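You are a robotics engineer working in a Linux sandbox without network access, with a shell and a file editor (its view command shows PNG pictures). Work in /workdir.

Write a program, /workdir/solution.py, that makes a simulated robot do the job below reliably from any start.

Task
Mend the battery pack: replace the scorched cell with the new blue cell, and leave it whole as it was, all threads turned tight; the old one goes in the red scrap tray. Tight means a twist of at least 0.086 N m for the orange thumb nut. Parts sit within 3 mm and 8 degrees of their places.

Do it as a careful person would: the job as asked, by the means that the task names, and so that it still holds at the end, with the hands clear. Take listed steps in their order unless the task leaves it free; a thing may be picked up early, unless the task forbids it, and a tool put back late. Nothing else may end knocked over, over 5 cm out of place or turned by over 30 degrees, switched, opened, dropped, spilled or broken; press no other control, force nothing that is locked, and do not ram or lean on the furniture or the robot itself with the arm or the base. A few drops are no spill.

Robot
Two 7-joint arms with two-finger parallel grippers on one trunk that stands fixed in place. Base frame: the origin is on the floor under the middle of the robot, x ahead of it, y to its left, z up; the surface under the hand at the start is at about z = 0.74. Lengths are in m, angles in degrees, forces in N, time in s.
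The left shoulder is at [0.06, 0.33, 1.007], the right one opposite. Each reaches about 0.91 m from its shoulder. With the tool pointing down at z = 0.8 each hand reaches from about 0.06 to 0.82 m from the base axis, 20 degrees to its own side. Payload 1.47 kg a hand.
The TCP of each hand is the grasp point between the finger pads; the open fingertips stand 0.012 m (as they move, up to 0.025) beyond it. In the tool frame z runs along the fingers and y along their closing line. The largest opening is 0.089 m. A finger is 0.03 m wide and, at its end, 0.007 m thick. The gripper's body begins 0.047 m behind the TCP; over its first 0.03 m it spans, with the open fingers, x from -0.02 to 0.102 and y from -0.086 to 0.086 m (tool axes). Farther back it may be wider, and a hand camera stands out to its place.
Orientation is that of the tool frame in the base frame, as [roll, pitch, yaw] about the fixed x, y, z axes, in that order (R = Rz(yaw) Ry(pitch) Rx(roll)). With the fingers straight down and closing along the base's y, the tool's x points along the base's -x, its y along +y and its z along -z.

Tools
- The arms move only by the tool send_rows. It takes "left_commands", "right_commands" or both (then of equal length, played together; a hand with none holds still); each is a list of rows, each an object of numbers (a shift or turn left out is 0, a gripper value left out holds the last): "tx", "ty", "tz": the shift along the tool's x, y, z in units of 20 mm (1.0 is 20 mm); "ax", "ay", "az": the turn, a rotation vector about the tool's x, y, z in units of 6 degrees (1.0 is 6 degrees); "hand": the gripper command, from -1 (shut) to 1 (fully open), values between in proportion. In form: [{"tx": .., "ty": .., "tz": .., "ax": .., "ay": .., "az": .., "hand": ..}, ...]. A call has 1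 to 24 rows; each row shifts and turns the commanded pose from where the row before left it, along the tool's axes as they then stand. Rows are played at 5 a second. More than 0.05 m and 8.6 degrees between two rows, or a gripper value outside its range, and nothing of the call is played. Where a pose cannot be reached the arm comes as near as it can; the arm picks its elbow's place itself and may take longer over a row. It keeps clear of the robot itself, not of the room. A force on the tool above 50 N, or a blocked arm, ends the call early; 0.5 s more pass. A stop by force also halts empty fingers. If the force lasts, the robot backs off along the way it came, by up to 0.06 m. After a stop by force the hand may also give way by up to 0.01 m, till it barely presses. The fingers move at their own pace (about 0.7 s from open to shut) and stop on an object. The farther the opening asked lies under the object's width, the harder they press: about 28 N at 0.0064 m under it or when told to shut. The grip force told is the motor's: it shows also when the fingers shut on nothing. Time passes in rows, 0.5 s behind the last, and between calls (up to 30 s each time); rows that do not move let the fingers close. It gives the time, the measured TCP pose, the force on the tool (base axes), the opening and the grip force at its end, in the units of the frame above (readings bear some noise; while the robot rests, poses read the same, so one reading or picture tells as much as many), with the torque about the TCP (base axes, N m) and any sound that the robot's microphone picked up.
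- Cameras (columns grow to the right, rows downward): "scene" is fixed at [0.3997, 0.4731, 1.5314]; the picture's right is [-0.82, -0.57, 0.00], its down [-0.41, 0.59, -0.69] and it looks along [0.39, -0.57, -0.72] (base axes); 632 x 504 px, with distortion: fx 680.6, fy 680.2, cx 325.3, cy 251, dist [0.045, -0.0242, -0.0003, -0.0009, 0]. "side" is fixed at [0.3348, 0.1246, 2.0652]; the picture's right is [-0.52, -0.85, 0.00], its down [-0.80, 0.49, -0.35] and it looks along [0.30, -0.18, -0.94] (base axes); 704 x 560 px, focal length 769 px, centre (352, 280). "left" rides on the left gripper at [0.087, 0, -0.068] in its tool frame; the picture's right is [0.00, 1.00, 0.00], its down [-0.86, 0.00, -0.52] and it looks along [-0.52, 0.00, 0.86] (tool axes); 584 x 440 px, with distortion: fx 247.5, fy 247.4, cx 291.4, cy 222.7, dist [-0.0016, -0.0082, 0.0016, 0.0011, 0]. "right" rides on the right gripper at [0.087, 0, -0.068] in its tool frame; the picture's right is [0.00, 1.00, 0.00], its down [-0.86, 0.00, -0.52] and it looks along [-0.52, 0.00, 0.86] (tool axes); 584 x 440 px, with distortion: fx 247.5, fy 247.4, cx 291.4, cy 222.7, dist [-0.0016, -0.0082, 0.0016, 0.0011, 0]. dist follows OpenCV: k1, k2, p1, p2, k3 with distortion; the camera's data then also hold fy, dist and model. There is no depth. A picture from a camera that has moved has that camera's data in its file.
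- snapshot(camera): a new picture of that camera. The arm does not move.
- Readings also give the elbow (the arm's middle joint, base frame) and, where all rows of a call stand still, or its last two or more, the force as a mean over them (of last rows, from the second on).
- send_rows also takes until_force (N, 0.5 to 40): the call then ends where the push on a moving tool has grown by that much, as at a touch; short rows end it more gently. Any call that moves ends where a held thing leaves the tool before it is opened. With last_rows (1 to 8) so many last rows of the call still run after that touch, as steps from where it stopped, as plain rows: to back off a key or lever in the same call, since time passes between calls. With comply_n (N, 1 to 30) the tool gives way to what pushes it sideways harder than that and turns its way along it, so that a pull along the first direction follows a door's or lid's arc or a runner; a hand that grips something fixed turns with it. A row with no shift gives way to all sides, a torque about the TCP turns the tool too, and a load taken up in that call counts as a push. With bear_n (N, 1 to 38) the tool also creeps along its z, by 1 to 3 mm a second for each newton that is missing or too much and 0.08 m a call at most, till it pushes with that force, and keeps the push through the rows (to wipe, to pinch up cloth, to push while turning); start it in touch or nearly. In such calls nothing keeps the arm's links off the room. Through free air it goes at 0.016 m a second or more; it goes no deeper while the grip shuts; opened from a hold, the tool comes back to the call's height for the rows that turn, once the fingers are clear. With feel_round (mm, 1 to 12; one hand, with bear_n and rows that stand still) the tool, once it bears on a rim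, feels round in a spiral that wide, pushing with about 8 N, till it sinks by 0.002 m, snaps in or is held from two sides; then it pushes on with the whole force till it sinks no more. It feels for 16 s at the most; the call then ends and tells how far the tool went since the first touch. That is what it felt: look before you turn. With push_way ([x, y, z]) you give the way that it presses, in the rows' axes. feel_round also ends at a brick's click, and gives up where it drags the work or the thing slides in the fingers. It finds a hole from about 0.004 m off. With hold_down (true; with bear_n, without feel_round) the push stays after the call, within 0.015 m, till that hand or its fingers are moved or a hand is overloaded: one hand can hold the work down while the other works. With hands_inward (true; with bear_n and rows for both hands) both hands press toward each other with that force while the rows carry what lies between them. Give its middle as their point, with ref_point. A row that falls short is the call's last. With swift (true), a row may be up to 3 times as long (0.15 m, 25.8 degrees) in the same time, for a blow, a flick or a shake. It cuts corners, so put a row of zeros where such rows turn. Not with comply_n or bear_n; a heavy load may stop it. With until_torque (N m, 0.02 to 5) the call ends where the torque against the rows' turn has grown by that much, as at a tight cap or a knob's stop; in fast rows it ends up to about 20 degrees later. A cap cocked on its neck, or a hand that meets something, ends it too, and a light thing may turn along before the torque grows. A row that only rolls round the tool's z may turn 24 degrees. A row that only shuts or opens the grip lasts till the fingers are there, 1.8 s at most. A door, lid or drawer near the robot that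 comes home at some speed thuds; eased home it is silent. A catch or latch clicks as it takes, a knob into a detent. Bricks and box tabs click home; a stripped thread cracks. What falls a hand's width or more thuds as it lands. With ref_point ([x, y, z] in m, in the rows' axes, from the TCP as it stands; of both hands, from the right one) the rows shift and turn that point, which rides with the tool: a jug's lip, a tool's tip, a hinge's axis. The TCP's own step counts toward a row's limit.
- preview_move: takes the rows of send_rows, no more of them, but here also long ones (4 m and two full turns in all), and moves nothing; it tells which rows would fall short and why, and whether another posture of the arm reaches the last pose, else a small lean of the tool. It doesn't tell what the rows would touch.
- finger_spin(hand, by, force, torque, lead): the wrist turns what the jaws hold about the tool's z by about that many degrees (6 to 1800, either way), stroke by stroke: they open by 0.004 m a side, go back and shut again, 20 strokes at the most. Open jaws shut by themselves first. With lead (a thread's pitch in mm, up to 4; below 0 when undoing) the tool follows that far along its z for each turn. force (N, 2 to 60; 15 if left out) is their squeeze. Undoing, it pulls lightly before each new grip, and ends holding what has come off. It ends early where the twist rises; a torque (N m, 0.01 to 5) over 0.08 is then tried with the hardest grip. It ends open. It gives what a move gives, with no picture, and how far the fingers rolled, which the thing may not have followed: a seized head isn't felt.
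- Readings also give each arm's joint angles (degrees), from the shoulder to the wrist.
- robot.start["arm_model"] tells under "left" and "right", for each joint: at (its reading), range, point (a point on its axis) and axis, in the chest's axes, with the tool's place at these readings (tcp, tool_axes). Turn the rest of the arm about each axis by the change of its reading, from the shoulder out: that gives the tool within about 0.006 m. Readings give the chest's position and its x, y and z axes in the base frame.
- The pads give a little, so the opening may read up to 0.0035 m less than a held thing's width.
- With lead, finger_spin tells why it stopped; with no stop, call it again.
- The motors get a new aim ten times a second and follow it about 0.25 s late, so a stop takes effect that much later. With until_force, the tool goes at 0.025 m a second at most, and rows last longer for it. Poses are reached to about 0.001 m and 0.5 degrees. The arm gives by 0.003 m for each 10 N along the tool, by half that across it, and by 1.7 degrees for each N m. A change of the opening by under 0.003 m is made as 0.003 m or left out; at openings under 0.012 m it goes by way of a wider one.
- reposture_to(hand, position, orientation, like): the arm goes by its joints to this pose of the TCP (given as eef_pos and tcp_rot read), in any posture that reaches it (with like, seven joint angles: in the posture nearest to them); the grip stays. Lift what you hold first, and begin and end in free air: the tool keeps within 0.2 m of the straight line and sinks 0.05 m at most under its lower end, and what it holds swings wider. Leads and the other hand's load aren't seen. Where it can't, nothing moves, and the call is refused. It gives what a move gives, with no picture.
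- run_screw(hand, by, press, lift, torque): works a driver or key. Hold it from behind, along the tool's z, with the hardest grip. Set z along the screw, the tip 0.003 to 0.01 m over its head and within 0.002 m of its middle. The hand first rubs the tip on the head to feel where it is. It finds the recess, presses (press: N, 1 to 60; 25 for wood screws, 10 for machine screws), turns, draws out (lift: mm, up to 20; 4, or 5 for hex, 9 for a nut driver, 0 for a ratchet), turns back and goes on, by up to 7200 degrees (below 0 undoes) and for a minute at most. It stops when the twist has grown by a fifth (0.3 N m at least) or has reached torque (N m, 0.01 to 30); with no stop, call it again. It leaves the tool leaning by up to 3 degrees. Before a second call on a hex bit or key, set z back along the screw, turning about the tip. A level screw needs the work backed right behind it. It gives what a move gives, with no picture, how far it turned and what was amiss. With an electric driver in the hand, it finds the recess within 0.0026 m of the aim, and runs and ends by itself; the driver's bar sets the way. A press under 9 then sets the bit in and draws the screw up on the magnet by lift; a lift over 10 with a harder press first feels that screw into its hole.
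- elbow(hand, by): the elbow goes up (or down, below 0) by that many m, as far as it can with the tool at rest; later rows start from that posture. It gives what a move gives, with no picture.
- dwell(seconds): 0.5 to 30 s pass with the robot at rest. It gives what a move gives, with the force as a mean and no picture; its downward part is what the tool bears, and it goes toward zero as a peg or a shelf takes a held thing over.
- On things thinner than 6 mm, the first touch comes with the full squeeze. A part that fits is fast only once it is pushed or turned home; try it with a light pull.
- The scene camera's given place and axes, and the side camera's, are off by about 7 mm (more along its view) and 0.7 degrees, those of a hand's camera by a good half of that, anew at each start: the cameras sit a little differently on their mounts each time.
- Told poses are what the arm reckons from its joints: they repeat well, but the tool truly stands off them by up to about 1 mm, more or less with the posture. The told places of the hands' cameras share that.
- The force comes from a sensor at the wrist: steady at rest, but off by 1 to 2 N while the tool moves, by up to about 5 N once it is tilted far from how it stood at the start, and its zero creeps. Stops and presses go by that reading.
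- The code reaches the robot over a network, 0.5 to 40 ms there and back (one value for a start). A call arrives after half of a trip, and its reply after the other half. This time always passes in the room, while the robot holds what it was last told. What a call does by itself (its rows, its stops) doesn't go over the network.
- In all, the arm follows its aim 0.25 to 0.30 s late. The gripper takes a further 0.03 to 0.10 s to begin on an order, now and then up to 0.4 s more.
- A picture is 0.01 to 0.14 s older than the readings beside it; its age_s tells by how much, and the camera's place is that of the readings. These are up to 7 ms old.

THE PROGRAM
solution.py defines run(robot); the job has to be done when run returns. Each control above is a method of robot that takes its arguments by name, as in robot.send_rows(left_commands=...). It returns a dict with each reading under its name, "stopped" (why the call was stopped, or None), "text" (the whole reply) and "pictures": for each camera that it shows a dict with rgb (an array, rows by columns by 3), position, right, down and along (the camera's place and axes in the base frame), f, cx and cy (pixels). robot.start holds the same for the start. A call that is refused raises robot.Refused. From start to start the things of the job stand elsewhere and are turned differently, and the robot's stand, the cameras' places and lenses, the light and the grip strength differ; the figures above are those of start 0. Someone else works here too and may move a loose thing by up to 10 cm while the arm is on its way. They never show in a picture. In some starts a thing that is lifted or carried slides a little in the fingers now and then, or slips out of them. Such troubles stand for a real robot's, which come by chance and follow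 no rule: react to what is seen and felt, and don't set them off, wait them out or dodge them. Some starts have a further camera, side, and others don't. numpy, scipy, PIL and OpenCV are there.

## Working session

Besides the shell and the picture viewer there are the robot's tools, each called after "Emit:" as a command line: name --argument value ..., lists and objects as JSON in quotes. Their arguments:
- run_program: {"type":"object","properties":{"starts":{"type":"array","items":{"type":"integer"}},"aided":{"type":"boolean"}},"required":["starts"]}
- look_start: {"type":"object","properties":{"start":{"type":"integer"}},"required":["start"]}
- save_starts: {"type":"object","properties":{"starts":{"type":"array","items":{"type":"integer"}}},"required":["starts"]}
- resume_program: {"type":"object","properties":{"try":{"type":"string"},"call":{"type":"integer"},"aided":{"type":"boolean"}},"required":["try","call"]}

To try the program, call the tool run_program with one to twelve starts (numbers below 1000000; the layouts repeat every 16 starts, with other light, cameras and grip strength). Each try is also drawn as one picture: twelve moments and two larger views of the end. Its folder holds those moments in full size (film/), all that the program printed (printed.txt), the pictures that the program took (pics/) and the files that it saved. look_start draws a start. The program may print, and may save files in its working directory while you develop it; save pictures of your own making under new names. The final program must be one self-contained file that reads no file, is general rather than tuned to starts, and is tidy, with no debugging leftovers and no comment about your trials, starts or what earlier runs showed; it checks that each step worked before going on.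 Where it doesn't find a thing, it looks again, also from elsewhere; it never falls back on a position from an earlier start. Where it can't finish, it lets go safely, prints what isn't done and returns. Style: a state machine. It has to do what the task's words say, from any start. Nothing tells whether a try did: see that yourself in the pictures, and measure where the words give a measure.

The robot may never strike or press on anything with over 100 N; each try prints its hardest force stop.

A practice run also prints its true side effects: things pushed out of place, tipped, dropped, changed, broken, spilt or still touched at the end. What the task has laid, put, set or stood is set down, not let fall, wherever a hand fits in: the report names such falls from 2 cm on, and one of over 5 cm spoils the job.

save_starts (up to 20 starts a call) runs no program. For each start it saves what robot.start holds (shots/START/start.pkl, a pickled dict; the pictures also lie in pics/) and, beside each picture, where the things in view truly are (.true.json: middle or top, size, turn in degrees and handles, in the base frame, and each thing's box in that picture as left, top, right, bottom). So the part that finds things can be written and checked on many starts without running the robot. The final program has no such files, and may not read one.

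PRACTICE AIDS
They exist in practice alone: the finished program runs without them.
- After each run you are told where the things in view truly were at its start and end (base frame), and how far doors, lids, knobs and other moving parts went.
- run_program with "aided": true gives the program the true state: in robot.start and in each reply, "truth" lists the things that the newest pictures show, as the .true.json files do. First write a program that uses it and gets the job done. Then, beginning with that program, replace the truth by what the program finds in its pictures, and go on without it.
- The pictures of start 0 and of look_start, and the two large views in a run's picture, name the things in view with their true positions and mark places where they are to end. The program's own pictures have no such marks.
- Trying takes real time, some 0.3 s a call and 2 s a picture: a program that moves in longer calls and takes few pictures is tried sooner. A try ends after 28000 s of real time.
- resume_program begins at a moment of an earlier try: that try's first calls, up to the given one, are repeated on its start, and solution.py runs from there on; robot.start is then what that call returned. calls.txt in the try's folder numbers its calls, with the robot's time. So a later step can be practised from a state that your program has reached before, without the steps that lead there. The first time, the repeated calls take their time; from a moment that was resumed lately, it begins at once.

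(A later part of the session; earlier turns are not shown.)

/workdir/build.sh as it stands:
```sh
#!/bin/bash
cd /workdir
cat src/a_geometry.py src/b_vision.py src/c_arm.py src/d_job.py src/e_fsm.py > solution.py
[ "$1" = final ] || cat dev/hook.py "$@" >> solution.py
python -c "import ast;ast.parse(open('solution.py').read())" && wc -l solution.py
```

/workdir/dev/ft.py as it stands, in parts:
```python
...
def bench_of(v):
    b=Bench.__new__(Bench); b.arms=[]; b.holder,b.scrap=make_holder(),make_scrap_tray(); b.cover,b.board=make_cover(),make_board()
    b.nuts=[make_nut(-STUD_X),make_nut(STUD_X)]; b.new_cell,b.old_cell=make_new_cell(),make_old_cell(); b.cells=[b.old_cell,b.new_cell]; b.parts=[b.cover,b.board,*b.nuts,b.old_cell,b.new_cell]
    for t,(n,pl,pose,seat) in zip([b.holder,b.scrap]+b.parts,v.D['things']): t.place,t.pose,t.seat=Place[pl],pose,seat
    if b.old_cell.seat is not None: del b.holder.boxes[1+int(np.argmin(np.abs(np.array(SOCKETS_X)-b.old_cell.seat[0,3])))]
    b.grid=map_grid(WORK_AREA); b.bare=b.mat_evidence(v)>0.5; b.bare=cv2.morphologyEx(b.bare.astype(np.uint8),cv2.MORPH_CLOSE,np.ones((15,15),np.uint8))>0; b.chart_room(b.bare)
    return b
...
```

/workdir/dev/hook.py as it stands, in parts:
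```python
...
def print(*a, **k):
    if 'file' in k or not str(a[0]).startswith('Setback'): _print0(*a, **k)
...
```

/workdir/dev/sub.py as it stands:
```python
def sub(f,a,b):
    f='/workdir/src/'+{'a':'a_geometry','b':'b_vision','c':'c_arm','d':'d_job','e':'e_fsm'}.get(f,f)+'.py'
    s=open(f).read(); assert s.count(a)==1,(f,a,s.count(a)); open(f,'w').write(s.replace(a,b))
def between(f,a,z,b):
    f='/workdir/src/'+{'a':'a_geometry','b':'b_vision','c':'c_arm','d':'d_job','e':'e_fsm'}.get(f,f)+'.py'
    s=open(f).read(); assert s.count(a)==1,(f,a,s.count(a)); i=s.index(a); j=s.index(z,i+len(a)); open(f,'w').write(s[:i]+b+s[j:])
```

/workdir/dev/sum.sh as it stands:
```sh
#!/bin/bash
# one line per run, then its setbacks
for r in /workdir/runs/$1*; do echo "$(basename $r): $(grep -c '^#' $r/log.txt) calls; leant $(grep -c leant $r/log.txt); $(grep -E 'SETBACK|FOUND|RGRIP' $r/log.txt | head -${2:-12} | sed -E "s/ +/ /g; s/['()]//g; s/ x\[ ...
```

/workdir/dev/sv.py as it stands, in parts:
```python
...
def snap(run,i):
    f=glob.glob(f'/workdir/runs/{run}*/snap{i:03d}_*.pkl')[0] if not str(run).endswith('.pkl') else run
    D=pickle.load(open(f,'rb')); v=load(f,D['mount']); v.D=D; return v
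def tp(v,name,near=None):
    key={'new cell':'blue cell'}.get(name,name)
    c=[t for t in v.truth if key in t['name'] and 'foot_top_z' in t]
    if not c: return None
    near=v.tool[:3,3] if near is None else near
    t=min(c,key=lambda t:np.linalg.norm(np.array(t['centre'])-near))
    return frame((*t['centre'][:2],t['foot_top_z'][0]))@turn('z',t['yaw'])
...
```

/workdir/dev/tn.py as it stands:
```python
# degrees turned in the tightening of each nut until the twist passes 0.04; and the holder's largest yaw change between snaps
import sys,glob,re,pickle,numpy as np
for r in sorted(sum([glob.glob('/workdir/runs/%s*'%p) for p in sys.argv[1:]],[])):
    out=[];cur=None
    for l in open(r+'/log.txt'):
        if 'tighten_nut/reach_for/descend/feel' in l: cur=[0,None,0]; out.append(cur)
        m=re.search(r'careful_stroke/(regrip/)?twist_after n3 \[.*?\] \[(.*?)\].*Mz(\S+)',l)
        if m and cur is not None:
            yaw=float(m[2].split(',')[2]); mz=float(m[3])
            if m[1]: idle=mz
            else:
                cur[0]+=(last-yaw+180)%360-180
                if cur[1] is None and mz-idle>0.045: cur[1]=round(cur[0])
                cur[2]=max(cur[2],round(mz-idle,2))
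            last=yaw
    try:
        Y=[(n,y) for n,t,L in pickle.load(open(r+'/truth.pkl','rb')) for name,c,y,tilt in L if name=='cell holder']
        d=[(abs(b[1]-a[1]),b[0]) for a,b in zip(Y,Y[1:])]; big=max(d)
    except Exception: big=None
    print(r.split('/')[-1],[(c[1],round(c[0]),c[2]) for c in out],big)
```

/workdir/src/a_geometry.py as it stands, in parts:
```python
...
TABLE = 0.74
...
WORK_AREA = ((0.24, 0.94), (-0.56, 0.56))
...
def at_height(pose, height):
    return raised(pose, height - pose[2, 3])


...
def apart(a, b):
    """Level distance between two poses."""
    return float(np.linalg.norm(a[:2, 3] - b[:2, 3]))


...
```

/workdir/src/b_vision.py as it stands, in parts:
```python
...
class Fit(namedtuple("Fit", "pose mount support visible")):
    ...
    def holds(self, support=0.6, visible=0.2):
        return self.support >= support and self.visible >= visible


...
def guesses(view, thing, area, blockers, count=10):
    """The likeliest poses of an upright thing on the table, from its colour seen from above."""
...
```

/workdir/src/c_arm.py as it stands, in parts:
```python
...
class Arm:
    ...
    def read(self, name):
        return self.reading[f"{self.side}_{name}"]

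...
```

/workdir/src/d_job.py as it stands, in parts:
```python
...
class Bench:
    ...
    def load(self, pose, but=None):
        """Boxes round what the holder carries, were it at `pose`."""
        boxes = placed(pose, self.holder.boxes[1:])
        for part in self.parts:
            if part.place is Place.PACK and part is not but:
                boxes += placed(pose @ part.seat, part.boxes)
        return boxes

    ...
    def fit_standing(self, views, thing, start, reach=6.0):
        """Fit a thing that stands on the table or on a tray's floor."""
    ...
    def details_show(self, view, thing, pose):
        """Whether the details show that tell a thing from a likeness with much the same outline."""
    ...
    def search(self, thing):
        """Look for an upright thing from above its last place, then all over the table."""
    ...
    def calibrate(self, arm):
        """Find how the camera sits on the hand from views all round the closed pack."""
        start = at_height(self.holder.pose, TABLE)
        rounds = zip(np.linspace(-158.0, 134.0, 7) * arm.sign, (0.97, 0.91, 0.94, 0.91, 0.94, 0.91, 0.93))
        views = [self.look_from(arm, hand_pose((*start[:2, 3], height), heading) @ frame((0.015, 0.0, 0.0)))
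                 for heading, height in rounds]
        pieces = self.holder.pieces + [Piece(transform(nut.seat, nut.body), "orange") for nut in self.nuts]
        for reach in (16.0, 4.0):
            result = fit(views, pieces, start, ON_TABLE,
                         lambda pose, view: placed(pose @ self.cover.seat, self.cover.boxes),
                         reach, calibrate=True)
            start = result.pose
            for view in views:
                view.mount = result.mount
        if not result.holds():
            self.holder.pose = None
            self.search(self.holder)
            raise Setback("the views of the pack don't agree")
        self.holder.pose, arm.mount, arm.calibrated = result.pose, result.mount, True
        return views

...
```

```bash
cd /workdir && python - <<'E'
exec(open('dev/sub.py').read())
sub('d','''            self.holder.pose = None
            self.search(self.holder)
''','''            self.holder.pose = None
''')
sub('d','''        start = at_height(self.holder.pose, TABLE)
        rounds''','''        if self.holder.pose is None:
            self.search(self.holder)
        start = at_height(self.holder.pose, TABLE)
        rounds''')
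E
cat > dev/sy.py <<'E'
# survey views: which sightings of the holder pass
import sys; args=sys.argv[1:]; sys.argv=['x']
exec(open('/workdir/dev/ft.py').read().split("if __name__=='__main__':\n    n=")[0])
for d in sorted(sum([glob.glob(f'/workdir/runs/{p}*') for p in args],[])):
    run=d.split('/')[-1]; V=[snap(run,i) for i in range(4)]; b=bench_of(V[0]); T=[p for p in (tp(v,'cell holder') for v in V) if p is not None][0]; out=[]
    b.holder.pose=None
    for v in V:
        o=''
        for s in guesses(v,b.holder,WORK_AREA,[]):
            r=b.fit_standing([v],b.holder,s,reach=10.0)
            if r.holds(*b.holder.clarity):
                ok=b.details_show(v,b.holder,r.pose); true=apart(r.pose,T)<0.015
                o+=('T' if ok else 't') if true else ('F!!' if ok else 'f')
        out.append(o or '-')
    print(run[4:],' '.join(out),end=' | ',flush=True)
E
python dev/sy.py 034 035 036 033
```

```text
start28 T T fT T | start29 T T T T | start31 T T Tf Tf | start32 T T T T | start33 T t T T | start34 Tf T T T | start35 T T Tf T | start36 T T T T | start37 T Tf T T | start38 T T T T | start39 T T T T | start40 T T T T | start41 T T Tf Tf | start42 T - Tf T | start43 T T T T | start44 T T fT T | start45 T T T T | start46 T Tf T T | start47 T T Tf Tf | start48 T T T T | start51 T T T T | start52 T T T T | start53 T T T T | start54 T T T T | start55 T T T T | start56 T T T T | start57 T T T T | start58 T t T T | start59 T T T T | start60 T T T T | start61 T T T Tf | start62 T Tff T T | start63 T T Tf fT | 
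```

```bash
cd /workdir && ./build.sh
```

```text
2087 solution.py
```

Emit:
run_program --starts '[63,64,65,66,67,68,69,70,71,72,73,74]' --aided true

```text
start 63: the program ran to its end; ended at 947 s after 641 calls; force stops 0; side effects: none; picture: runs/041_start63/film.png
truly, at the start (base frame, m): cell holder middle [0.573, -0.066, 0.795], turned -75.0 degrees; blue cell middle [0.669, 0.06, 0.776], turned -38.0 degrees; pack cover middle [0.573, -0.066, 0.796], turned -75.0 degrees; orange thumb nut middle [0.555, -0.001, 0.846], turned -75.0 degrees; orange thumb nut middle [0.591, -0.13, 0.846], turned -75.0 degrees; red scrap tray top [0.711, -0.279, 0.744], turned 58.0 degrees; pack parts tray middle [0.704, 0.16, 0.748], turned -90.0 degrees; red scrap tray middle [0.711, -0.279, 0.752], turned 58.0 degrees
truly, at the end (base frame, m): cell holder middle [0.572, -0.068, 0.795], turned -76.0 degrees; blue cell middle [0.572, -0.068, 0.788], turned -76.0 degrees; blue cell middle [0.577, -0.09, 0.788], turned -54.0 degrees; blue cell middle [0.583, -0.112, 0.788], turned -76.0 degrees; contact board middle [0.572, -0.068, 0.826], turned -76.0 degrees; pack cover middle [0.572, -0.068, 0.796], turned -76.0 degrees; orange thumb nut middle [0.556, -0.003, 0.846], turned 140.0 degrees; orange thumb nut middle [0.588, -0.133, 0.846], turned 144.0 degrees; scorched cell middle [0.709, -0.277, 0.776], turned -30.0 degrees; red scrap tray top [0.711, -0.279, 0.744], turned 58.0 degrees
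The pack is mended and the scorched cell is in the scrap tray.
calls [641, 90]

start 64: the program ran to its end; ended at 1145 s after 746 calls; force stops 0; side effects: none; picture: runs/041_start64/film.png
truly, at the start (base frame, m): cell holder middle [0.644, -0.048, 0.795], turned -123.0 degrees; blue cell middle [0.71, 0.163, 0.776], turned 50.0 degrees; pack cover middle [0.644, -0.048, 0.796], turned -123.0 degrees; orange thumb nut middle [0.681, 0.008, 0.846], turned -123.0 degrees; orange thumb nut middle [0.607, -0.104, 0.846], turned -123.0 degrees; red scrap tray top [0.804, -0.228, 0.744], turned -97.0 degrees
truly, at the end (base frame, m): cell holder middle [0.643, -0.047, 0.795], turned -126.0 degrees; blue cell middle [0.629, -0.066, 0.788], turned -116.0 degrees; pack cover middle [0.642, -0.047, 0.796], turned -126.0 degrees; orange thumb nut middle [0.682, 0.007, 0.846], turned 162.0 degrees; orange thumb nut middle [0.603, -0.101, 0.846], turned 101.0 degrees; scorched cell middle [0.786, -0.225, 0.776], turned -179.0 degrees; red scrap tray top [0.804, -0.228, 0.744], turned -97.0 degrees
The pack is mended and the scorched cell is in the scrap tray.
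calls [746, 116]

start 65: the program ran to its end; ended at 940 s after 662 calls; force stops 0; side effects: none; picture: runs/041_start65/film.png
truly, at the start (base frame, m): cell holder middle [0.535, -0.096, 0.795], turned -56.0 degrees; blue cell middle [0.641, 0.099, 0.776], turned -23.0 degrees; pack cover middle [0.535, -0.096, 0.796], turned -56.0 degrees; orange thumb nut middle [0.497, -0.041, 0.846], turned -56.0 degrees; orange thumb nut middle [0.572, -0.151, 0.846], turned -56.0 degrees; red scrap tray top [0.662, -0.282, 0.744], turned -122.0 degrees; red scrap tray middle [0.662, -0.282, 0.752], turned -122.0 degrees; orange workshop t-shirt middle [0.659, -0.589, 0.776], its own corners (two of the hem, then the upper outer ends) [[0.663, -0.508, 0.742], [0.682, -0.584, 0.741], [0.561, -0.605, 0.741], [0.732, -0.528, 0.743]], the middle of its top edge [0.607, -0.679, 0.742], 17% lying open; pack parts tray middle [0.657, 0.184, 0.748], turned -91.0 degrees
truly, at the end (base frame, m): cell holder middle [0.534, -0.097, 0.795], turned -57.0 degrees; blue cell middle [0.534, -0.097, 0.788], turned -57.0 degrees; blue cell middle [0.547, -0.116, 0.788], turned 42.0 degrees; blue cell middle [0.559, -0.136, 0.788], turned -57.0 degrees; contact board middle [0.535, -0.097, 0.826], turned -57.0 degrees; pack cover middle [0.534, -0.096, 0.796], turned -57.0 degrees; orange thumb nut middle [0.497, -0.041, 0.846], turned -175.0 degrees; orange thumb nut middle [0.571, -0.153, 0.846], turned 172.0 degrees; scorched cell middle [0.663, -0.281, 0.776], turned -24.0 degrees; red scrap tray top [0.662, -0.282, 0.744], turned -122.0 degrees
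The pack is mended and the scorched cell is in the scrap tray.
calls [662, 98]

start 66: the program ran to its end; ended at 971 s after 658 calls; force stops 0; side effects: none; picture: runs/041_start66/film.png
truly, at the start (base frame, m): cell holder middle [0.604, 0.016, 0.795], turned -107.0 degrees; blue cell middle [0.721, 0.227, 0.776], turned -110.0 degrees; pack cover middle [0.604, 0.016, 0.796], turned -107.0 degrees; orange thumb nut middle [0.623, 0.08, 0.846], turned -107.0 degrees; orange thumb nut middle [0.584, -0.048, 0.846], turned -107.0 degrees; red scrap tray top [0.719, -0.171, 0.744], turned -54.0 degrees
truly, at the end (base frame, m): cell holder middle [0.604, 0.016, 0.795], turned -108.0 degrees; blue cell middle [0.597, -0.006, 0.788], turned 168.0 degrees; pack cover middle [0.604, 0.015, 0.796], turned -108.0 degrees; orange thumb nut middle [0.625, 0.079, 0.846], turned -151.0 degrees; orange thumb nut middle [0.583, -0.048, 0.846], turned 93.0 degrees; scorched cell middle [0.719, -0.17, 0.776], turned -30.0 degrees; red scrap tray top [0.719, -0.171, 0.744], turned -54.0 degrees
The pack is mended and the scorched cell is in the scrap tray.
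calls [658, 90]

start 67: the program ran to its end; ended at 936 s after 654 calls; force stops 0; side effects: none; picture: runs/041_start67/film.png
truly, at the start (base frame, m): cell holder middle [0.617, -0.107, 0.795], turned -85.0 degrees; blue cell middle [0.567, 0.094, 0.776], turned -36.0 degrees; pack cover middle [0.617, -0.107, 0.796], turned -85.0 degrees; orange thumb nut middle [0.611, -0.04, 0.846], turned -85.0 degrees; orange thumb nut middle [0.623, -0.173, 0.846], turned -85.0 degrees; red scrap tray top [0.629, -0.283, 0.744], turned -101.0 degrees; red scrap tray middle [0.629, -0.283, 0.752], turned -101.0 degrees; orange workshop t-shirt middle [0.609, -0.588, 0.776], its own corners (two of the hem, then the upper outer ends) [[0.614, -0.508, 0.742], [0.632, -0.584, 0.741], [0.511, -0.605, 0.741], [0.682, -0.528, 0.743]], the middle of its top edge [0.557, -0.679, 0.742], 17% lying open; pack parts tray middle [0.602, 0.152, 0.748], turned -94.0 degrees
truly, at the end (base frame, m): cell holder middle [0.616, -0.108, 0.795], turned -87.0 degrees; blue cell middle [0.617, -0.131, 0.788], turned -14.0 degrees; pack cover middle [0.617, -0.108, 0.796], turned -87.0 degrees; orange thumb nut middle [0.612, -0.041, 0.846], turned 153.0 degrees; orange thumb nut middle [0.62, -0.175, 0.846], turned 149.0 degrees; scorched cell middle [0.629, -0.281, 0.776], turned -30.0 degrees; red scrap tray top [0.629, -0.283, 0.744], turned -101.0 degrees; red scrap tray middle [0.629, -0.283, 0.752], turned -101.0 degrees
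The pack is mended and the scorched cell is in the scrap tray.
calls [654, 90]

start 68: the program ran to its end; ended at 940 s after 650 calls; force stops 0; side effects: none; picture: runs/041_start68/film.png
truly, at the start (base frame, m): cell holder middle [0.631, 0.134, 0.795], turned -102.0 degrees; blue cell middle [0.484, 0.253, 0.772], turned -30.0 degrees; pack cover middle [0.631, 0.134, 0.796], turned -102.0 degrees; orange thumb nut middle [0.646, 0.199, 0.846], turned -102.0 degrees; orange thumb nut middle [0.617, 0.069, 0.846], turned -102.0 degrees; red scrap tray top [0.615, -0.041, 0.744], turned -86.0 degrees; red scrap tray middle [0.615, -0.041, 0.752], turned -86.0 degrees; orange workshop t-shirt middle [0.609, -0.389, 0.776], its own corners (two of the hem, then the upper outer ends) [[0.613, -0.308, 0.742], [0.632, -0.384, 0.741], [0.511, -0.405, 0.741], [0.682, -0.328, 0.743]], the middle of its top edge [0.557, -0.479, 0.742], 17% lying open
truly, at the end (base frame, m): cell holder middle [0.63, 0.135, 0.795], turned -105.0 degrees; blue cell middle [0.623, 0.112, 0.788], turned 173.0 degrees; pack cover middle [0.63, 0.134, 0.796], turned -105.0 degrees; orange thumb nut middle [0.647, 0.199, 0.846], turned -85.0 degrees; orange thumb nut middle [0.612, 0.07, 0.846], turned 174.0 degrees; scorched cell middle [0.614, -0.041, 0.776], turned -150.0 degrees; red scrap tray top [0.615, -0.041, 0.744], turned -86.0 degrees; orange workshop t-shirt middle [0.609, -0.389, 0.776], its own corners (two of the hem, then the upper outer ends) [[0.613, -0.308, 0.742], [0.632, -0.384, 0.741], [0.511, -0.405, 0.741], [0.682, -0.328, 0.743]], the middle of its top edge [0.557, -0.479, 0.742], 17% lying open; pack parts tray middle [0.598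, 0.362, 0.748], turned -102.0 degrees
The pack is mended and the scorched cell is in the scrap tray.
calls [650, 90]

start 69: the program ran to its end; ended at 959 s after 659 calls; force stops 0; side effects: none; picture: runs/041_start69/film.png
truly, at the start (base frame, m): cell holder middle [0.655, 0.03, 0.795], turned -76.0 degrees; blue cell middle [0.659, 0.298, 0.776], turned 66.0 degrees; pack cover middle [0.655, 0.03, 0.796], turned -76.0 degrees; orange thumb nut middle [0.638, 0.095, 0.846], turned -76.0 degrees; orange thumb nut middle [0.671, -0.035, 0.846], turned -76.0 degrees; red scrap tray top [0.699, -0.167, 0.744], turned -95.0 degrees
truly, at the end (base frame, m): cell holder middle [0.658, 0.029, 0.795], turned -77.0 degrees; blue cell middle [0.663, 0.007, 0.788], turned 116.0 degrees; pack cover middle [0.659, 0.029, 0.796], turned -77.0 degrees; orange thumb nut middle [0.644, 0.095, 0.846], turned -113.0 degrees; orange thumb nut middle [0.673, -0.036, 0.846], turned 169.0 degrees; scorched cell middle [0.699, -0.165, 0.776], turned -30.0 degrees; red scrap tray top [0.699, -0.167, 0.744], turned -95.0 degrees
The pack is mended and the scorched cell is in the scrap tray.
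calls [659, 90]

start 70: the program ran to its end; ended at 968 s after 645 calls; force stops 0; side effects: none; picture: runs/041_start70/film.png
truly, at the start (base frame, m): cell holder middle [0.571, -0.032, 0.795], turned -128.0 degrees; blue cell middle [0.675, 0.17, 0.776], turned 161.0 degrees; pack cover middle [0.571, -0.032, 0.796], turned -128.0 degrees; orange thumb nut middle [0.612, 0.021, 0.846], turned -128.0 degrees; orange thumb nut middle [0.529, -0.084, 0.846], turned -128.0 degrees; red scrap tray top [0.677, -0.229, 0.744], turned -111.0 degrees
truly, at the end (base frame, m): cell holder middle [0.571, -0.03, 0.795], turned -132.0 degrees; blue cell middle [0.556, -0.047, 0.788], turned 136.0 degrees; pack cover middle [0.571, -0.03, 0.796], turned -132.0 degrees; orange thumb nut middle [0.616, 0.019, 0.846], turned 158.0 degrees; orange thumb nut middle [0.526, -0.079, 0.846], turned 89.0 degrees; scorched cell middle [0.676, -0.227, 0.776], turned -30.0 degrees; red scrap tray top [0.677, -0.229, 0.744], turned -111.0 degrees
The pack is mended and the scorched cell is in the scrap tray.
calls [645, 90]

start 71: the program ran to its end; ended at 956 s after 638 calls; force stops 0; side effects: none; picture: runs/041_start71/film.png
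truly, at the start (base frame, m): cell holder middle [0.516, -0.059, 0.795], turned -91.0 degrees; blue cell middle [0.568, 0.15, 0.776], turned 28.0 degrees; pack cover middle [0.516, -0.059, 0.796], turned -91.0 degrees; orange thumb nut middle [0.517, 0.008, 0.846], turned -91.0 degrees; orange thumb nut middle [0.515, -0.126, 0.846], turned -91.0 degrees; red scrap tray top [0.62, -0.245, 0.744], turned -113.0 degrees; pack parts tray middle [0.609, 0.222, 0.748], turned -90.0 degrees; red scrap tray middle [0.62, -0.245, 0.752], turned -113.0 degrees; battery pack leaflet middle [0.858, -0.015, 0.873], turned -95.0 degrees
truly, at the end (base frame, m): cell holder middle [0.514, -0.061, 0.795], turned -91.0 degrees; blue cell middle [0.514, -0.083, 0.788], turned -114.0 degrees; pack cover middle [0.514, -0.061, 0.796], turned -92.0 degrees; orange thumb nut middle [0.516, 0.006, 0.846], turned -153.0 degrees; orange thumb nut middle [0.513, -0.127, 0.846], turned 158.0 degrees; scorched cell middle [0.62, -0.243, 0.776], turned -30.0 degrees; red scrap tray top [0.62, -0.245, 0.744], turned -113.0 degrees; pack parts tray middle [0.609, 0.222, 0.748], turned -90.0 degrees; red scrap tray middle [0.62, -0.245, 0.752], turned -113.0 degrees; orange workshop t-shirt middle [0.609, -0.538, 0.776], its own corners (two of the hem, then the upper outer ends) [[0.614, -0.458, 0.742], [0.632, -0.534, 0.741], [0.511, -0.555, 0.741], [0.682, -0.478, 0.743]], the middle of its top edge [0.557, -0.629, 0.742], 17% lying open
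The pack is mended and the scorched cell is in the scrap tray.
calls [638, 90]

start 72: the program ran to its end; ended at 920 s after 648 calls; force stops 0; side effects: none; picture: runs/041_start72/film.png
truly, at the start (base frame, m): cell holder middle [0.577, 0.087, 0.795], turned -99.0 degrees; blue cell middle [0.574, 0.304, 0.776], turned -140.0 degrees; pack cover middle [0.577, 0.087, 0.796], turned -99.0 degrees; orange thumb nut middle [0.587, 0.153, 0.846], turned -99.0 degrees; orange thumb nut middle [0.567, 0.021, 0.846], turned -99.0 degrees; red scrap tray top [0.603, -0.098, 0.744], turned 139.0 degrees; red scrap tray middle [0.603, -0.098, 0.752], turned 139.0 degrees; pack parts tray middle [0.606, 0.319, 0.748], turned -93.0 degrees; orange workshop t-shirt middle [0.609, -0.439, 0.776], its own corners (two of the hem, then the upper outer ends) [[0.613, -0.358, 0.742], [0.632, -0.434, 0.741], [0.511, -0.455, 0.741], [0.682, -0.378, 0.743]], the middle of its top edge [0.557, -0.529, 0.742], 17% lying open
truly, at the end (base frame, m): cell holder middle [0.576, 0.09, 0.795], turned -98.0 degrees; blue cell middle [0.573, 0.068, 0.788], turned 60.0 degrees; pack cover middle [0.577, 0.09, 0.796], turned -98.0 degrees; orange thumb nut middle [0.586, 0.157, 0.846], turned -160.0 degrees; orange thumb nut middle [0.567, 0.024, 0.846], turned -166.0 degrees; scorched cell middle [0.602, -0.096, 0.776], turned -30.0 degrees; red scrap tray top [0.603, -0.098, 0.744], turned 139.0 degrees; orange workshop t-shirt middle [0.609, -0.439, 0.776], its own corners (two of the hem, then the upper outer ends) [[0.613, -0.358, 0.742], [0.632, -0.434, 0.741], [0.511, -0.455, 0.741], [0.682, -0.378, 0.743]], the middle of its top edge [0.557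, -0.529, 0.742], 17% lying open; pack parts tray middle [0.606, 0.319, 0.748], turned -93.0 degrees
The pack is mended and the scorched cell is in the scrap tray.
calls [648, 90]

start 73: the program ran to its end; ended at 927 s after 653 calls; force stops 0; side effects: none; picture: runs/041_start73/film.png
truly, at the start (base frame, m): cell holder middle [0.581, -0.067, 0.795], turned -100.0 degrees; blue cell middle [0.622, 0.064, 0.776], turned -71.0 degrees; pack cover middle [0.581, -0.067, 0.796], turned -100.0 degrees; orange thumb nut middle [0.592, -0.001, 0.846], turned -100.0 degrees; orange thumb nut middle [0.569, -0.133, 0.846], turned -100.0 degrees; red scrap tray top [0.694, -0.251, 0.744], turned -85.0 degrees; red scrap tray middle [0.694, -0.251, 0.752], turned -85.0 degrees
truly, at the end (base frame, m): cell holder middle [0.578, -0.067, 0.795], turned -102.0 degrees; blue cell middle [0.573, -0.09, 0.788], turned -17.0 degrees; pack cover middle [0.578, -0.068, 0.796], turned -102.0 degrees; orange thumb nut middle [0.592, -0.002, 0.846], turned 101.0 degrees; orange thumb nut middle [0.564, -0.133, 0.846], turned 80.0 degrees; scorched cell middle [0.693, -0.249, 0.776], turned -30.0 degrees; red scrap tray top [0.694, -0.251, 0.744], turned -85.0 degrees
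The pack is mended and the scorched cell is in the scrap tray.
calls [653, 93]

start 74: the program ran to its end; ended at 916 s after 635 calls; force stops 0; side effects: none; picture: runs/041_start74/film.png
truly, at the start (base frame, m): cell holder middle [0.514, -0.122, 0.795], turned -94.0 degrees; blue cell middle [0.627, 0.068, 0.776], turned 31.0 degrees; pack cover middle [0.514, -0.122, 0.796], turned -94.0 degrees; orange thumb nut middle [0.518, -0.055, 0.846], turned -94.0 degrees; orange thumb nut middle [0.51, -0.189, 0.846], turned -94.0 degrees; red scrap tray top [0.644, -0.296, 0.744], turned -71.0 degrees
truly, at the end (base frame, m): cell holder middle [0.513, -0.125, 0.795], turned -95.0 degrees; blue cell middle [0.513, -0.125, 0.788], turned -95.0 degrees; blue cell middle [0.511, -0.147, 0.788], turned 57.0 degrees; blue cell middle [0.509, -0.17, 0.788], turned -95.0 degrees; contact board middle [0.514, -0.124, 0.826], turned -95.0 degrees; pack cover middle [0.513, -0.124, 0.796], turned -95.0 degrees; orange thumb nut middle [0.52, -0.058, 0.846], turned 162.0 degrees; orange thumb nut middle [0.507, -0.191, 0.846], turned 131.0 degrees; scorched cell middle [0.642, -0.295, 0.776], turned -30.0 degrees; red scrap tray top [0.644, -0.296, 0.744], turned -71.0 degrees; red scrap tray middle [0.644, -0.296, 0.752], turned -71.0 degrees; pack parts tray middle [0.604, 0.167, 0.748], turned -90.0 degrees
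The pack is mended and the scorched cell is in the scrap tray.
calls [635, 90]
```

```bash
cd /workdir; dev/sum.sh 041 14 | cut -c1-700; python dev/tn.py 041; grep -c "search/" runs/041*/log.txt | tr '\n' ' '
```

```text
041_start63: 641 calls; leant 0; 
041_start64: 746 calls; leant 0; !! the thumb nut isnt standing where it was; FOUND thumb nut ASKEW, err [ 0.27 -0.06 -0.03] tilt 90 true tilt 90,; RGRIP thumb nut right p 0 heading 130; FOUND thumb nut ASKEW, err [ 0.11 -0.79 -0.04] tilt 90 true tilt 90,; RGRIP thumb nut left p 60 heading -1;
041_start65: 662 calls; leant 0; !! the contact board slipped out of the fingers; FOUND contact board TABLE, err [ 0.04 -0.51 0.04] tilt 0 true tilt 0,;
041_start66: 658 calls; leant 0; 
041_start67: 654 calls; leant 0; 
041_start68: 650 calls; leant 0; 
041_start69: 659 calls; leant 0; 
041_start70: 645 calls; leant 0; 
041_start71: 638 calls; leant 0; 
041_start72: 648 calls; leant 0; 
041_start73: 653 calls; leant 0; 
041_start74: 635 calls; leant 0; 
041_start63 [(250, 276, 0.13), (260, 317, 0.12)] (1.0, 628)
041_start64 [(260, 296, 0.13), (269, 302, 0.17)] (2.0, 199)
041_start65 [(250, 301, 0.17), (280, 319, 0.12)] (1.0, 649)
041_start66 [(270, 290, 0.16), (260, 329, 0.14)] (1.0, 569)
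041_start67 [(260, 340, 0.16), (260, 316, 0.12)] (1.0, 641)
041_start68 [(270, 300, 0.13), (280, 328, 0.12)] (1.0, 634)
041_start69 [(260, 308, 0.16), (260, 314, 0.13)] (2.0, 117)
041_start70 [(260, 290, 0.12), (260, 293, 0.14)] (1.0, 632)
041_start71 [(260, 287, 0.14), (270, 300, 0.14)] (1.0, 431)
041_start72 [(260, 287, 0.14), (270, 324, 0.13)] (1.0, 563)
041_start73 [(250, 313, 0.13), (260, 293, 0.12)] (1.0, 640)
041_start74 [(260, 302, 0.14), (260, 290, 0.12)] (1.0, 498)
runs/041_start63/log.txt:5 runs/041_start64/log.txt:6 runs/041_start65/log.txt:5 runs/041_start66/log.txt:7 runs/041_start67/log.txt:5 runs/041_start68/log.txt:8 runs/041_start69/log.txt:7 runs/041_start70/log.txt:5 runs/041_start71/log.txt:5 runs/041_start72/log.txt:9 runs/041_start73/log.txt:5 runs/041_start74/log.txt:5 
```

```bash
cd /workdir && cat > dev/tt.py <<'E'
# truth changes of a thing over a run: python dev/tt.py <run> <name>
import pickle,sys,glob,re,numpy as np
r=glob.glob('/workdir/runs/%s*'%sys.argv[1])[0]; T=pickle.load(open(r+'/truth.pkl','rb')); seen=[]
tag={int(m[1]):m[2] for m in re.finditer(r'#(\d+) SNAP \d+ (\S+)',open(r+'/log.txt').read())}
for n,t,L in T:
    for name,c,yaw,tilt in L:
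        if sys.argv[2] in name and c[2]<0.80:
            k=[s for s in seen if np.linalg.norm(np.array(s[0])-c)<0.003]
            if k: k[0][3]=(n,tag.get(n))
            else: seen.append([c,tilt,(n,tag.get(n)),None])
for s in seen: print(*s)
E
python dev/tt.py 041_start64 nut; python dev/tt.py 036_start57 nut
```

```text
[0.497, 0.049, 0.778] 1 (119, 'undo_nut/park/set_down/look') None
[0.498, 0.048, 0.75] 0 (125, 'undo_nut/park/set_down/look') (542, 'fit_nut/install/take_to/take/reach_for/close_in/look')
[0.479, -0.141, 0.781] 0 (203, 'undo_nut/park/set_down/look') None
[0.48, -0.141, 0.75] 0 (208, 'undo_nut/park/set_down/look') (368, 'fit_nut/install/take_to/take/reach_for/close_in/look')
[0.424, -0.187, 0.749] 90 (371, 'fit_nut/install/take_to/take/reach_for/close_in/look') (399, 'right_part/take_askew/look')
[0.482, -0.144, 0.778] 89 (411, 'right_part/park/set_down/look') None
[0.482, -0.143, 0.749] 90 (419, 'find_part/find/rough_poses/look_round/look_from/look') (442, 'right_part/take_askew/look')
[0.496, 0.129, 0.779] 1 (456, 'right_part/park/set_down/look') None
[0.496, 0.128, 0.75] 0 (461, 'right_part/park/set_down/look') (469, 'fit_nut/install/take_to/take/reach_for/close_in/look')
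[0.433, -0.16, 0.75] 0 (124, 'undo_nut/park/set_down/look') (669, 'fit_nut/install/take_to/take/reach_for/close_in/look')
[0.432, -0.24, 0.78] 0 (200, 'undo_nut/park/set_down/look') None
[0.432, -0.241, 0.75] 0 (205, 'undo_nut/park/set_down/look') (503, 'fit_nut/install/take_to/take/reach_for/close_in/look')
[0.403, -0.224, 0.749] 90 (573, 'fit_nut/install/take_to/take/reach_for/close_in/look') (601, 'right_part/take_askew/look')
[0.431, -0.191, 0.778] 91 (612, 'right_part/park/set_down/look') None
[0.43, -0.19, 0.749] 90 (620, 'find_part/find/rough_poses/look_round/look_from/look') (641, 'right_part/take_askew/look')
[0.431, -0.161, 0.78] 1 (655, 'right_part/park/set_down/look') None
```

```bash
cd /workdir && grep -A16 "^#366 " runs/041_start64/log.txt | sed -E 's/fit_nut.install.take_to.take.//' | cut -c1-190; grep -A12 "^#570 " runs/036_start57/log.txt | sed -E 's/fit_nut.install.take_to.take.//' | cut -c1-190
```

```text
#366 t568 r reach_for/fingers n1 [0.5822, -0.0063, 0.9198] [-180.0, -0.3, 54.8]  F[0.2, -0.1, -0.3] Mz0.0 w0.034 g0.0   q=36,30,-5,83,3,66,-25 ey=-0.22
#367 t571 r reach_for/close_in/travel/move n8 [0.4805, -0.1417, 0.8994] [-179.7, 0.3, 48.8] err [ 0.43 -0.34  0.4 ] F[0.1, -0.2, 0.2] Mz0.0 w0.034 g0.0   q=32,3,-8,124,0,52,-25 ey=-0.30
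#368 SNAP 65 reach_for/close_in/look
   fit thumb nut 1 sup 0.89 vis 1.00 [ 479.6 -141.9  740. ] yaw 85.2 TRUE-ERR [-0.4  -0.88 -0.01] yaw 0.0 tilt 0
#369 t573 r reach_for/close_in/travel/move n10 [0.4798, -0.1421, 0.8994] [179.9, 0.3, 115.0] err [ 0.2  -0.22  0.24] F[0.1, -0.2, 0.0] Mz-0.01 w0.034 g0.0   q=30,2,-5,125,0,51,-90 ey=-0.30
#370 t575 r reach_for/close_in/travel/move n5 [0.479, -0.1419, 0.7994] [179.9, -0.1, 115.3] err [-0.6  -0.02  0.01] F[0.3, -0.5, 0.0] Mz-0.01 w0.034 g0.0   q=32,13,-8,130,3,35,-93 ey=-0.27
#371 SNAP 66 reach_for/close_in/look
   fit thumb nut 2 sup 0.00 vis 1.00 [ 479.6 -141.9  740. ] yaw 80.5 TRUE-ERR [55.58 45.11  0.99] yaw 0.0 tilt 90
#372 t576 r reach_for/fingers n1 [0.479, -0.142, 0.7996] [179.9, 0.0, 115.3]  F[0.1, -0.3, 0.1] Mz-0.01 w0.034 g0.1   q=32,13,-8,130,3,35,-93 ey=-0.27
#373 t578 r reach_for/close_in/travel/rise_to/move n5 [0.4794, -0.1419, 0.8995] [179.9, 0.0, 115.3] err [0.4  0.1  0.47] F[0.1, -0.3, -0.1] Mz0.0 w0.034 g0.1   q=32,2,-8,125,0,51,-91 ey=-0.3
#374 t580 r reach_for/close_in/travel/move n10 [0.4795, -0.1418, 0.8995] [179.9, 0.0, 45.2] err [-0.1   0.08  0.5 ] F[-0.1, -0.3, -0.3] Mz-0.01 w0.034 g0.1   q=32,2,-8,125,0,51,-21 ey=-0.30
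#375 SNAP 67 reach_for/close_in/look
   fit thumb nut 1 sup 0.00 vis 1.00 [ 479.6 -141.9  740. ] yaw 85.2 TRUE-ERR [55.6  45.12  1.  ] yaw 0.0 tilt 90
   fit thumb nut 1 sup 0.77 vis 1.00 [ 428.4 -183.3  740. ] yaw 15.7 TRUE-ERR [4.36 3.7  1.  ] yaw 0.0 tilt 90
!!!! SETBACK the thumb nut isn't standing where it was
#376 t582 r find_part/find/rough_poses/look_round/rise_to/move n6 [0.4793, -0.1418, 1.0004] [179.9, 0.0, 45.3] err [-0.2  0.   0.4] F[0.2, -0.2, -0.4] Mz-0.01 w0.034 g0.1   q=32,-3,-7,114,0,
#377 t586 r find_part/find/rough_poses/look_round/look_from/travel/move n14 [0.4382, -0.1145, 1.0004] [-180.0, 0.0, 147.0] err [0.66 0.34 0.4 ] F[0.2, -0.3, 0.0] Mz-0.01 w0.034 g0.1   q=37,-
#570 SNAP 105 reach_for/close_in/look
   fit thumb nut 1 sup 0.94 vis 1.00 [ 432.9 -160.   740. ] yaw 143.1 TRUE-ERR [-0.07 -0.02 -0.01] yaw 0.0 tilt 0
#571 t939 r reach_for/close_in/travel/move n11 [0.4329, -0.1598, 0.8986] [179.9, 0.1, 113.1] err [-0.03  0.22 -0.45] F[0.6, 0.1, -0.1] Mz0.02 w0.0336 g0.1   q=26,-6,-1,135,0,50,-88 ey=-0.32
#572 t941 r reach_for/close_in/travel/move n5 [0.432, -0.1599, 0.7989] [-179.9, 0.1, 113.0] err [-0.93  0.12 -0.49] F[0.3, 0.3, -0.1] Mz0.03 w0.0336 g0.0   q=25,6,-1,141,0,32,-88 ey=-0.30
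#573 SNAP 106 reach_for/close_in/look
   fit thumb nut 2 sup 0.00 vis 1.00 [ 432.9 -160.   740. ] yaw 147.3 TRUE-ERR [29.91 64.01  0.99] yaw 0.0 tilt 90
#574 t942 r reach_for/fingers n1 [0.4321, -0.1599, 0.7992] [-179.9, 0.1, 113.0]  F[0.3, 0.2, -0.2] Mz0.03 w0.0336 g0.0   q=25,6,-1,141,0,32,-88 ey=-0.30
#575 t943 r reach_for/close_in/travel/rise_to/move n5 [0.4322, -0.1604, 0.8992] [-179.9, 0.1, 113.0] err [ 0.1  -0.5   0.15] F[0.5, 0.2, 0.0] Mz0.02 w0.0336 g0.1   q=25,-6,0,135,0,50,-88 ey=
#576 t946 r reach_for/close_in/travel/move n10 [0.4338, -0.1603, 0.8996] [-179.8, 0.1, 43.2] err [ 0.87 -0.28  0.6 ] F[0.4, 0.3, 0.0] Mz0.03 w0.0336 g0.1   q=21,-6,3,135,0,50,-19 ey=-0.32
#577 SNAP 107 reach_for/close_in/look
   fit thumb nut 1 sup 0.00 vis 1.00 [ 432.9 -160.   740. ] yaw 143.1 TRUE-ERR [29.93 63.98  1.  ] yaw 0.0 tilt 90
   fit thumb nut 1 sup 0.61 vis 1.00 [ 405.2 -219.   740. ] yaw -169.3 TRUE-ERR [2.16 5.02 1.  ] yaw 0.0 tilt 90
!!!! SETBACK the thumb nut isn't standing where it was
```

```bash
cd /workdir && ./build.sh final && awk '{l=length($0); if(l>110) a++; if(l>100) b++; if(l>120) c++} END{print b,a,c}' solution.py; python - <<'E'
import ast,collections
src=open('/workdir/solution.py').read(); t=ast.parse(src)
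used=collections.Counter()
for n in ast.walk(t):
    if isinstance(n,ast.Name) and isinstance(n.ctx,ast.Load): used[n.id]+=1
    if isinstance(n,ast.Attribute) and isinstance(n.ctx,ast.Load): used[n.attr]+=1
for n in ast.walk(t):
    names=[]
    if isinstance(n,(ast.FunctionDef,ast.ClassDef)): names=[n.name]
    if isinstance(n,ast.Name) and isinstance(n.ctx,ast.Store): names=[n.id]
    if isinstance(n,ast.Attribute) and isinstance(n.ctx,ast.Store): names=[n.attr]
    if isinstance(n,ast.alias): names=[n.asname or n.name]
    if isinstance(n,ast.arg): names=[n.arg]
    for k in names:
        if not used[k]: print(k,end=' ')
E
echo; grep -h -o -i "sound[^q]*" runs/0[34]*/log.txt | cut -c1-60 | sort | uniq -c | sort -rn | head; wc -l solution.py
```

```text
1993 solution.py
83 15 
__post_init__ __init__ __init__ __init__ __init__ __init__ __init__ __init__ empty_hand find_part right_part survey undo_nut lift_cover lift_board inspect_cells fit_cell fit_board fit_cover fit_nut tighten_nut check _ _ _ _ _ _ _ _ _ _ 
1993 solution.py
```

```bash
cd /workdir && grep -h -i -o "\(thud\|click\|crack\)[a-z ]*" runs/0[34]*/log.txt | sort | uniq -c | sort -rn | head; awk 'length($0)>100{print FILENAME":"FNR": "$0}' src/*.py | sed 's/src\///' | cut -c1-150
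```

```text
     26 thud q
      3 thud stopped in row 
      2 thud
a_geometry.py:181:     return min(box_distance(box, near).min(initial=0.1) for box in placed(tool, hand_boxes(opening)))
a_geometry.py:210:     clarity: tuple = (0.7, 0.4)  # the support and the visible share at which a fit counts as a sighting
a_geometry.py:241:     return nudged(pose, np.r_[0.0, 0.0, 0.0, lean.as_rotvec()], frame(transform(pose, thing.middle)))
a_geometry.py:256:                    [Piece(prism(0.172, 0.072, 0.013, PLATE_TOP, 0.0145), "orange")], clarity=(0.7, 0.25))
a_geometry.py:274:     lettering = lattice(np.linspace(-0.036, 0.036, 37), (-0.0195, 0.0195), np.linspace(0.048, 0.057, 6))
a_geometry.py:276:                  [Piece(prism(0.156, 0.039, 0.080, 0.080), "dark"), Piece(prism(0.156, 0.039, 0.0, 0.080), None)],
a_geometry.py:282:     return Thing("contact board", 0.148, 0.026, 0.010, [Piece(prism(0.148, 0.026, 0.009, 0.010), "green")],
a_geometry.py:283:                  marks=lattice(SOCKETS_X, (-0.002, 0.002), [0.010]), grip_height=0.027, opening=0.046,
a_geometry.py:292:     return Thing(name, 0.0184, 0.0184, 0.065, pieces, body=rod(0.0184, 0.0, 0.064), marks=white_ring,
a_geometry.py:306:     shell = np.vstack([prism(0.112, 0.082, 0.001, 0.001, 0.010), prism(0.119, 0.089, 0.02, 0.0235, 0.011)])
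b_vision.py:140:     slope = change @ EDGE_SIGNAL[colour] if colour in EDGE_SIGNAL else np.linalg.norm(change, axis=2)
b_vision.py:257:     plan = np.minimum(*(evidence(view, scores, grid, TABLE + bottom + share * (top - bottom), blockers)
b_vision.py:260:     match = np.stack([cv2.filter2D(plan, -1, footprint_kernel(thing.length, thing.width, yaw, thing.round))
b_vision.py:278:         areas = np.linalg.norm(np.cross(facets[:, 1] - facets[:, 0], facets[:, 2] - facets[:, 0]), axis=1)
b_vision.py:282:         self.skin = np.einsum("nk,nkd->nd", RANDOM.dirichlet((1, 1, 1), 500), facets[chosen]) - thing.middle
b_vision.py:315:             weights = -(self.normals @ turned * local).sum(axis=2).clip(None, 0.0) / np.linalg.norm(local, axis=2) ** 3
b_vision.py:336:         merit = (inner - 0.5 * outer).ravel() - 3.0 * np.linalg.norm(points[:, :2] - near[:2], axis=1)
b_vision.py:340:         afloat[afloat] = np.min([box_distance(box, points[afloat]) for box in self.known], axis=0) > reach
b_vision.py:345:                 merit[np.linalg.norm(points[:, :2] - seed[:2], axis=1) < 0.5 * self.thing.length + 0.02] = -np.inf
b_vision.py:352:         axes = (Rotation.from_rotvec(RANDOM.uniform(-np.pi, np.pi, (2000, 1)) * UP) * square).as_matrix()
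b_vision.py:358:             middles = np.repeat(middles[best], 16, axis=0) + RANDOM.normal(0.0, 0.4 * extent * scale, (len(scale), 3))
b_vision.py:383:             return self.brightness(pose, points, faces[(points @ faces[:, :3].T + faces[:, 3]).argmax(axis=1), :3])
c_arm.py:22:         self.shoulder = np.add(robot.start["chest position"], robot.start["arm_model"][side]["point"][0])
c_arm.py:25:         axes = Rotation.from_matrix(np.column_stack([picture[k] for k in ("right", "down", "along")]))
c_arm.py:109:         lean = Rotation.from_matrix([(turn("z", -first) @ self.aim)[:3, :3], (turn("z", -last) @ goal)[:3, :3]])
c_arm.py:116:             after = (frame(self.aim[:3, 3] + share * shift) @ turn("z", first + share * (last - first))
c_arm.py:119:             values = np.r_[delta[:3, 3] / 0.02, Rotation.from_matrix(delta[:3, :3]).as_rotvec(degrees=True) / 6]
c_arm.py:133:             self.aim = frame(goal[:3, 3] + 0.4 * (self.pose[:3, 3] - goal[:3, 3]), self.pose[:3, :3])
c_arm.py:183:         """Wait beside the work. Going there by the joints keeps the elbow in, clear of the walls."""
c_arm.py:189:                 hand=self.side, position=list(position), orientation=[180.0, 0.0, heading * self.sign],
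d_job.py:27:         return min(self.arms, key=lambda arm: apart(pose, frame(arm.shoulder)) + 0.05 * arm.balks_near(pose))
d_job.py:54:             boxes += placed(self.holder.pose, self.holder.boxes[:1]) + self.load(self.holder.pose, but)
d_job.py:80:             return fit(views, thing.pieces, at_height(start, TABLE), slack(0.0 if trusted else 0.005),
d_job.py:96:             for pose in sorted(guesses(view, thing, area, blockers), key=lambda pose: apart(pose, thing.pose)):
d_job.py:110:             bore, face = (view.values(view.image[..., 0], transform(pose, ring)) for ring in (NUT_BORE, NUT_FACE))
d_job.py:112:         if thing is self.holder and thing.pose is None:     # on a picture of the pack, no nuts stand out
d_job.py:114:             shares = [view.values(view.masks["orange"], face).mean() for face in faces if view.sees(face).all()]
d_job.py:144:             shares = [view.values(view.patches[colour], cap).mean() for view in views if view.sees(cap).all()]
d_job.py:150:         results = [fit(views, part.pieces, raised(seat, rise), slack, lambda pose, view: others, 5.0)
d_job.py:157:         spots = ((0.40, 0.18, -160.0), (0.58, 0.14, -160.0), (0.56, 0.30, -110.0), (0.50, 0.10, 100.0))
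d_job.py:183:         rounds = zip(np.linspace(-158.0, 134.0, 7) * arm.sign, (0.97, 0.91, 0.94, 0.91, 0.94, 0.91, 0.93))
d_job.py:184:         views = [self.look_from(arm, hand_pose((*start[:2, 3], height), heading) @ frame((0.015, 0.0, 0.0)))
d_job.py:186:         pieces = self.holder.pieces + [Piece(transform(nut.seat, nut.body), "orange") for nut in self.nuts]
d_job.py:217:         pads = frame(transform(view.tool, (0.0, 0.0, PAD_MIDDLE))) @ turn("z", arm.heading(view.tool))
d_job.py:221:             start = nudged(view.tool @ arm.grasp, np.array([0.0, 0.0, -slide, 0.0, lean, 0.0]), pads)
d_job.py:227:             tries = [attempt(slide, lean) for slide in slides for lean in {-2 * pitch, 0.0, 2 * pitch}]
d_job.py:247:         return [self.bench.look_from(arm, hand_pose((x, y, height), heading) @ frame((0.05, 0.0, 0.0)))
d_job.py:260:         poses = [matcher.best_pose(seed) for seed in matcher.seeds(part.pose[:3, 3], radius, count=4)]
d_job.py:261:         poses = [pose for pose in poses if matcher.agreement(pose) > 0.2 and self.supported(part, pose, 0.014)]
d_job.py:292:             return matcher.agreement(way) - 30.0 * abs(transform(way, part.points)[:, 2].min() - floor)
d_job.py:303:             result = fit(views, outlines(part, start), start, slack, lambda pose, view: known, reach,
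d_job.py:311:             loose = self.right_way_round(matcher, matcher.best_pose(transform(rough, part.middle)), part)
d_job.py:321:         in_tray = gap > TRAY_FLOOR / 2 and self.bench.room_at(transform(level, [part.middle])) == 0.0
d_job.py:325:         return self.right_way_round(matcher, best.pose, part) if self.supported(part, best.pose) else None
d_job.py:328:         bench, upright = self.bench, np.radians(tilt_of(pose)) * max(part.length, part.height) < 0.005
d_job.py:335:             if part in bench.cells and apart(pose, seat) < 0.008 and tilt_of(pose) < 20.0 and rise < 0.018:
d_job.py:339:             inside = np.abs(transform(inverse(bench.scrap.pose) @ pose, part.points)[:, :2]).max(axis=0)
d_job.py:349:             pose = bench.seated_at(views, part) if part in bench.cells and part.seat is not None else None
d_job.py:354:                 part.pose = frame(pose[:3, 3]) @ turn("z", yaw_of(pose)) if part.place is Place.TABLE else pose
d_job.py:410:     ranks = np.cumsum(np.arange(24))    # of the pad positions to offer: the best, and ever fewer others
d_job.py:423:         x, z = np.unique(np.round(core @ axes[:, ::2], 4), axis=0).T[:, None] - shifts.T[::2, :, None]
d_job.py:431:         costs = 0.5 * (1.0 - hold) + 2.0 * np.linalg.norm(pads, axis=1) + awkward(pitch) + 0.3 * abs(across[2])
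d_job.py:438:                 total = costs + turns + awkward(final_pitch) + 15.0 * gap + RANDOM.uniform(0, 0.08, len(gap))
d_job.py:467:                 room = 0.02 if thing.place is Place.PACK else clearance(tool, thing.opening, obstacles)
d_job.py:471:                         cost = (max(arm.stretch(tool), there, 0.56) + 10 * max(0.0, there - MAX_STRETCH)
d_job.py:472:                                 + 0.002 * pitch + 4 * max(0.0, 0.02 - room) + 0.01 * arm.stretch(tool)
d_job.py:473:                                 + 0.00002 * abs(arm.sign * arm.heading(tool) + 120.0) + 0.1 * arm.balks_near(tool))
d_job.py:499:             vantage = arm.drawn_in(hand_pose((*tool[:2, 3], height), heading - np.sign(heading) * 70.0))
d_job.py:541:         """A tool pose drawn back until the fingertips are clear of a thing, or of the pack's studs."""
d_job.py:562:             bench.use(arm).fingers(0.07 if thing.fallen and thing.place is Place.PACK else thing.opening)
d_job.py:578:         """Note that the gripped thing now goes with the hand, centred and squared by the fingers."""
d_job.py:652:         level = raised(level, (transform(pose, thing.points) - transform(level, thing.points))[:, 2].max() + 0.003)
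d_job.py:695:         hemmed = [placed(part.pose, part.boxes)[0] for part in bench.parts if part.place is Place.ASKEW]
d_job.py:747:         """Pick a thing up with a hand that reaches where it is to go, by way of the table if need be."""
d_job.py:782:         for shift in ((0.0, 0.0), (0.0, 0.0), (0.001, 0.0), (-0.001, 0.0), (0.0, 0.001), (0.0, -0.001)):
e_fsm.py:91:             if gap_between(placed(other.pose, other.boxes), placed(part.pose, part.boxes)) < other.height:
e_fsm.py:101:         if not bench.spot_in([view for arm in bench.arms[::-1] for view in self.views[arm]], bench.holder):
e_fsm.py:198:         caps = [transform(bench.holder.pose @ frame((x, 0.0, PLATE_TOP)), CELL_CAP) for x in SOCKETS_X]
e_fsm.py:208:         bench.old_cell.seat = bench.new_cell.seat = frame((SOCKETS_X[tops.argmin()], 0.0, PLATE_TOP))
e_fsm.py:214:         """The tool pose that stands the held cell in the scrap tray, as near its middle as it reaches."""
e_fsm.py:216:         for x, y, heading in product((0.0, -0.03, 0.03), (0.0, -0.018, 0.018), range(-150, 135, 30)):
e_fsm.py:217:             spot = frame(transform(self.bench.scrap.pose, (x, y, TRAY_FLOOR))) @ turn("z", heading * arm.sign)
e_fsm.py:228:             if handler.close_in(arm, bench.scrap, lambda: raised(self.scrap_pose(arm, arm.grasp), 0.06)):
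```

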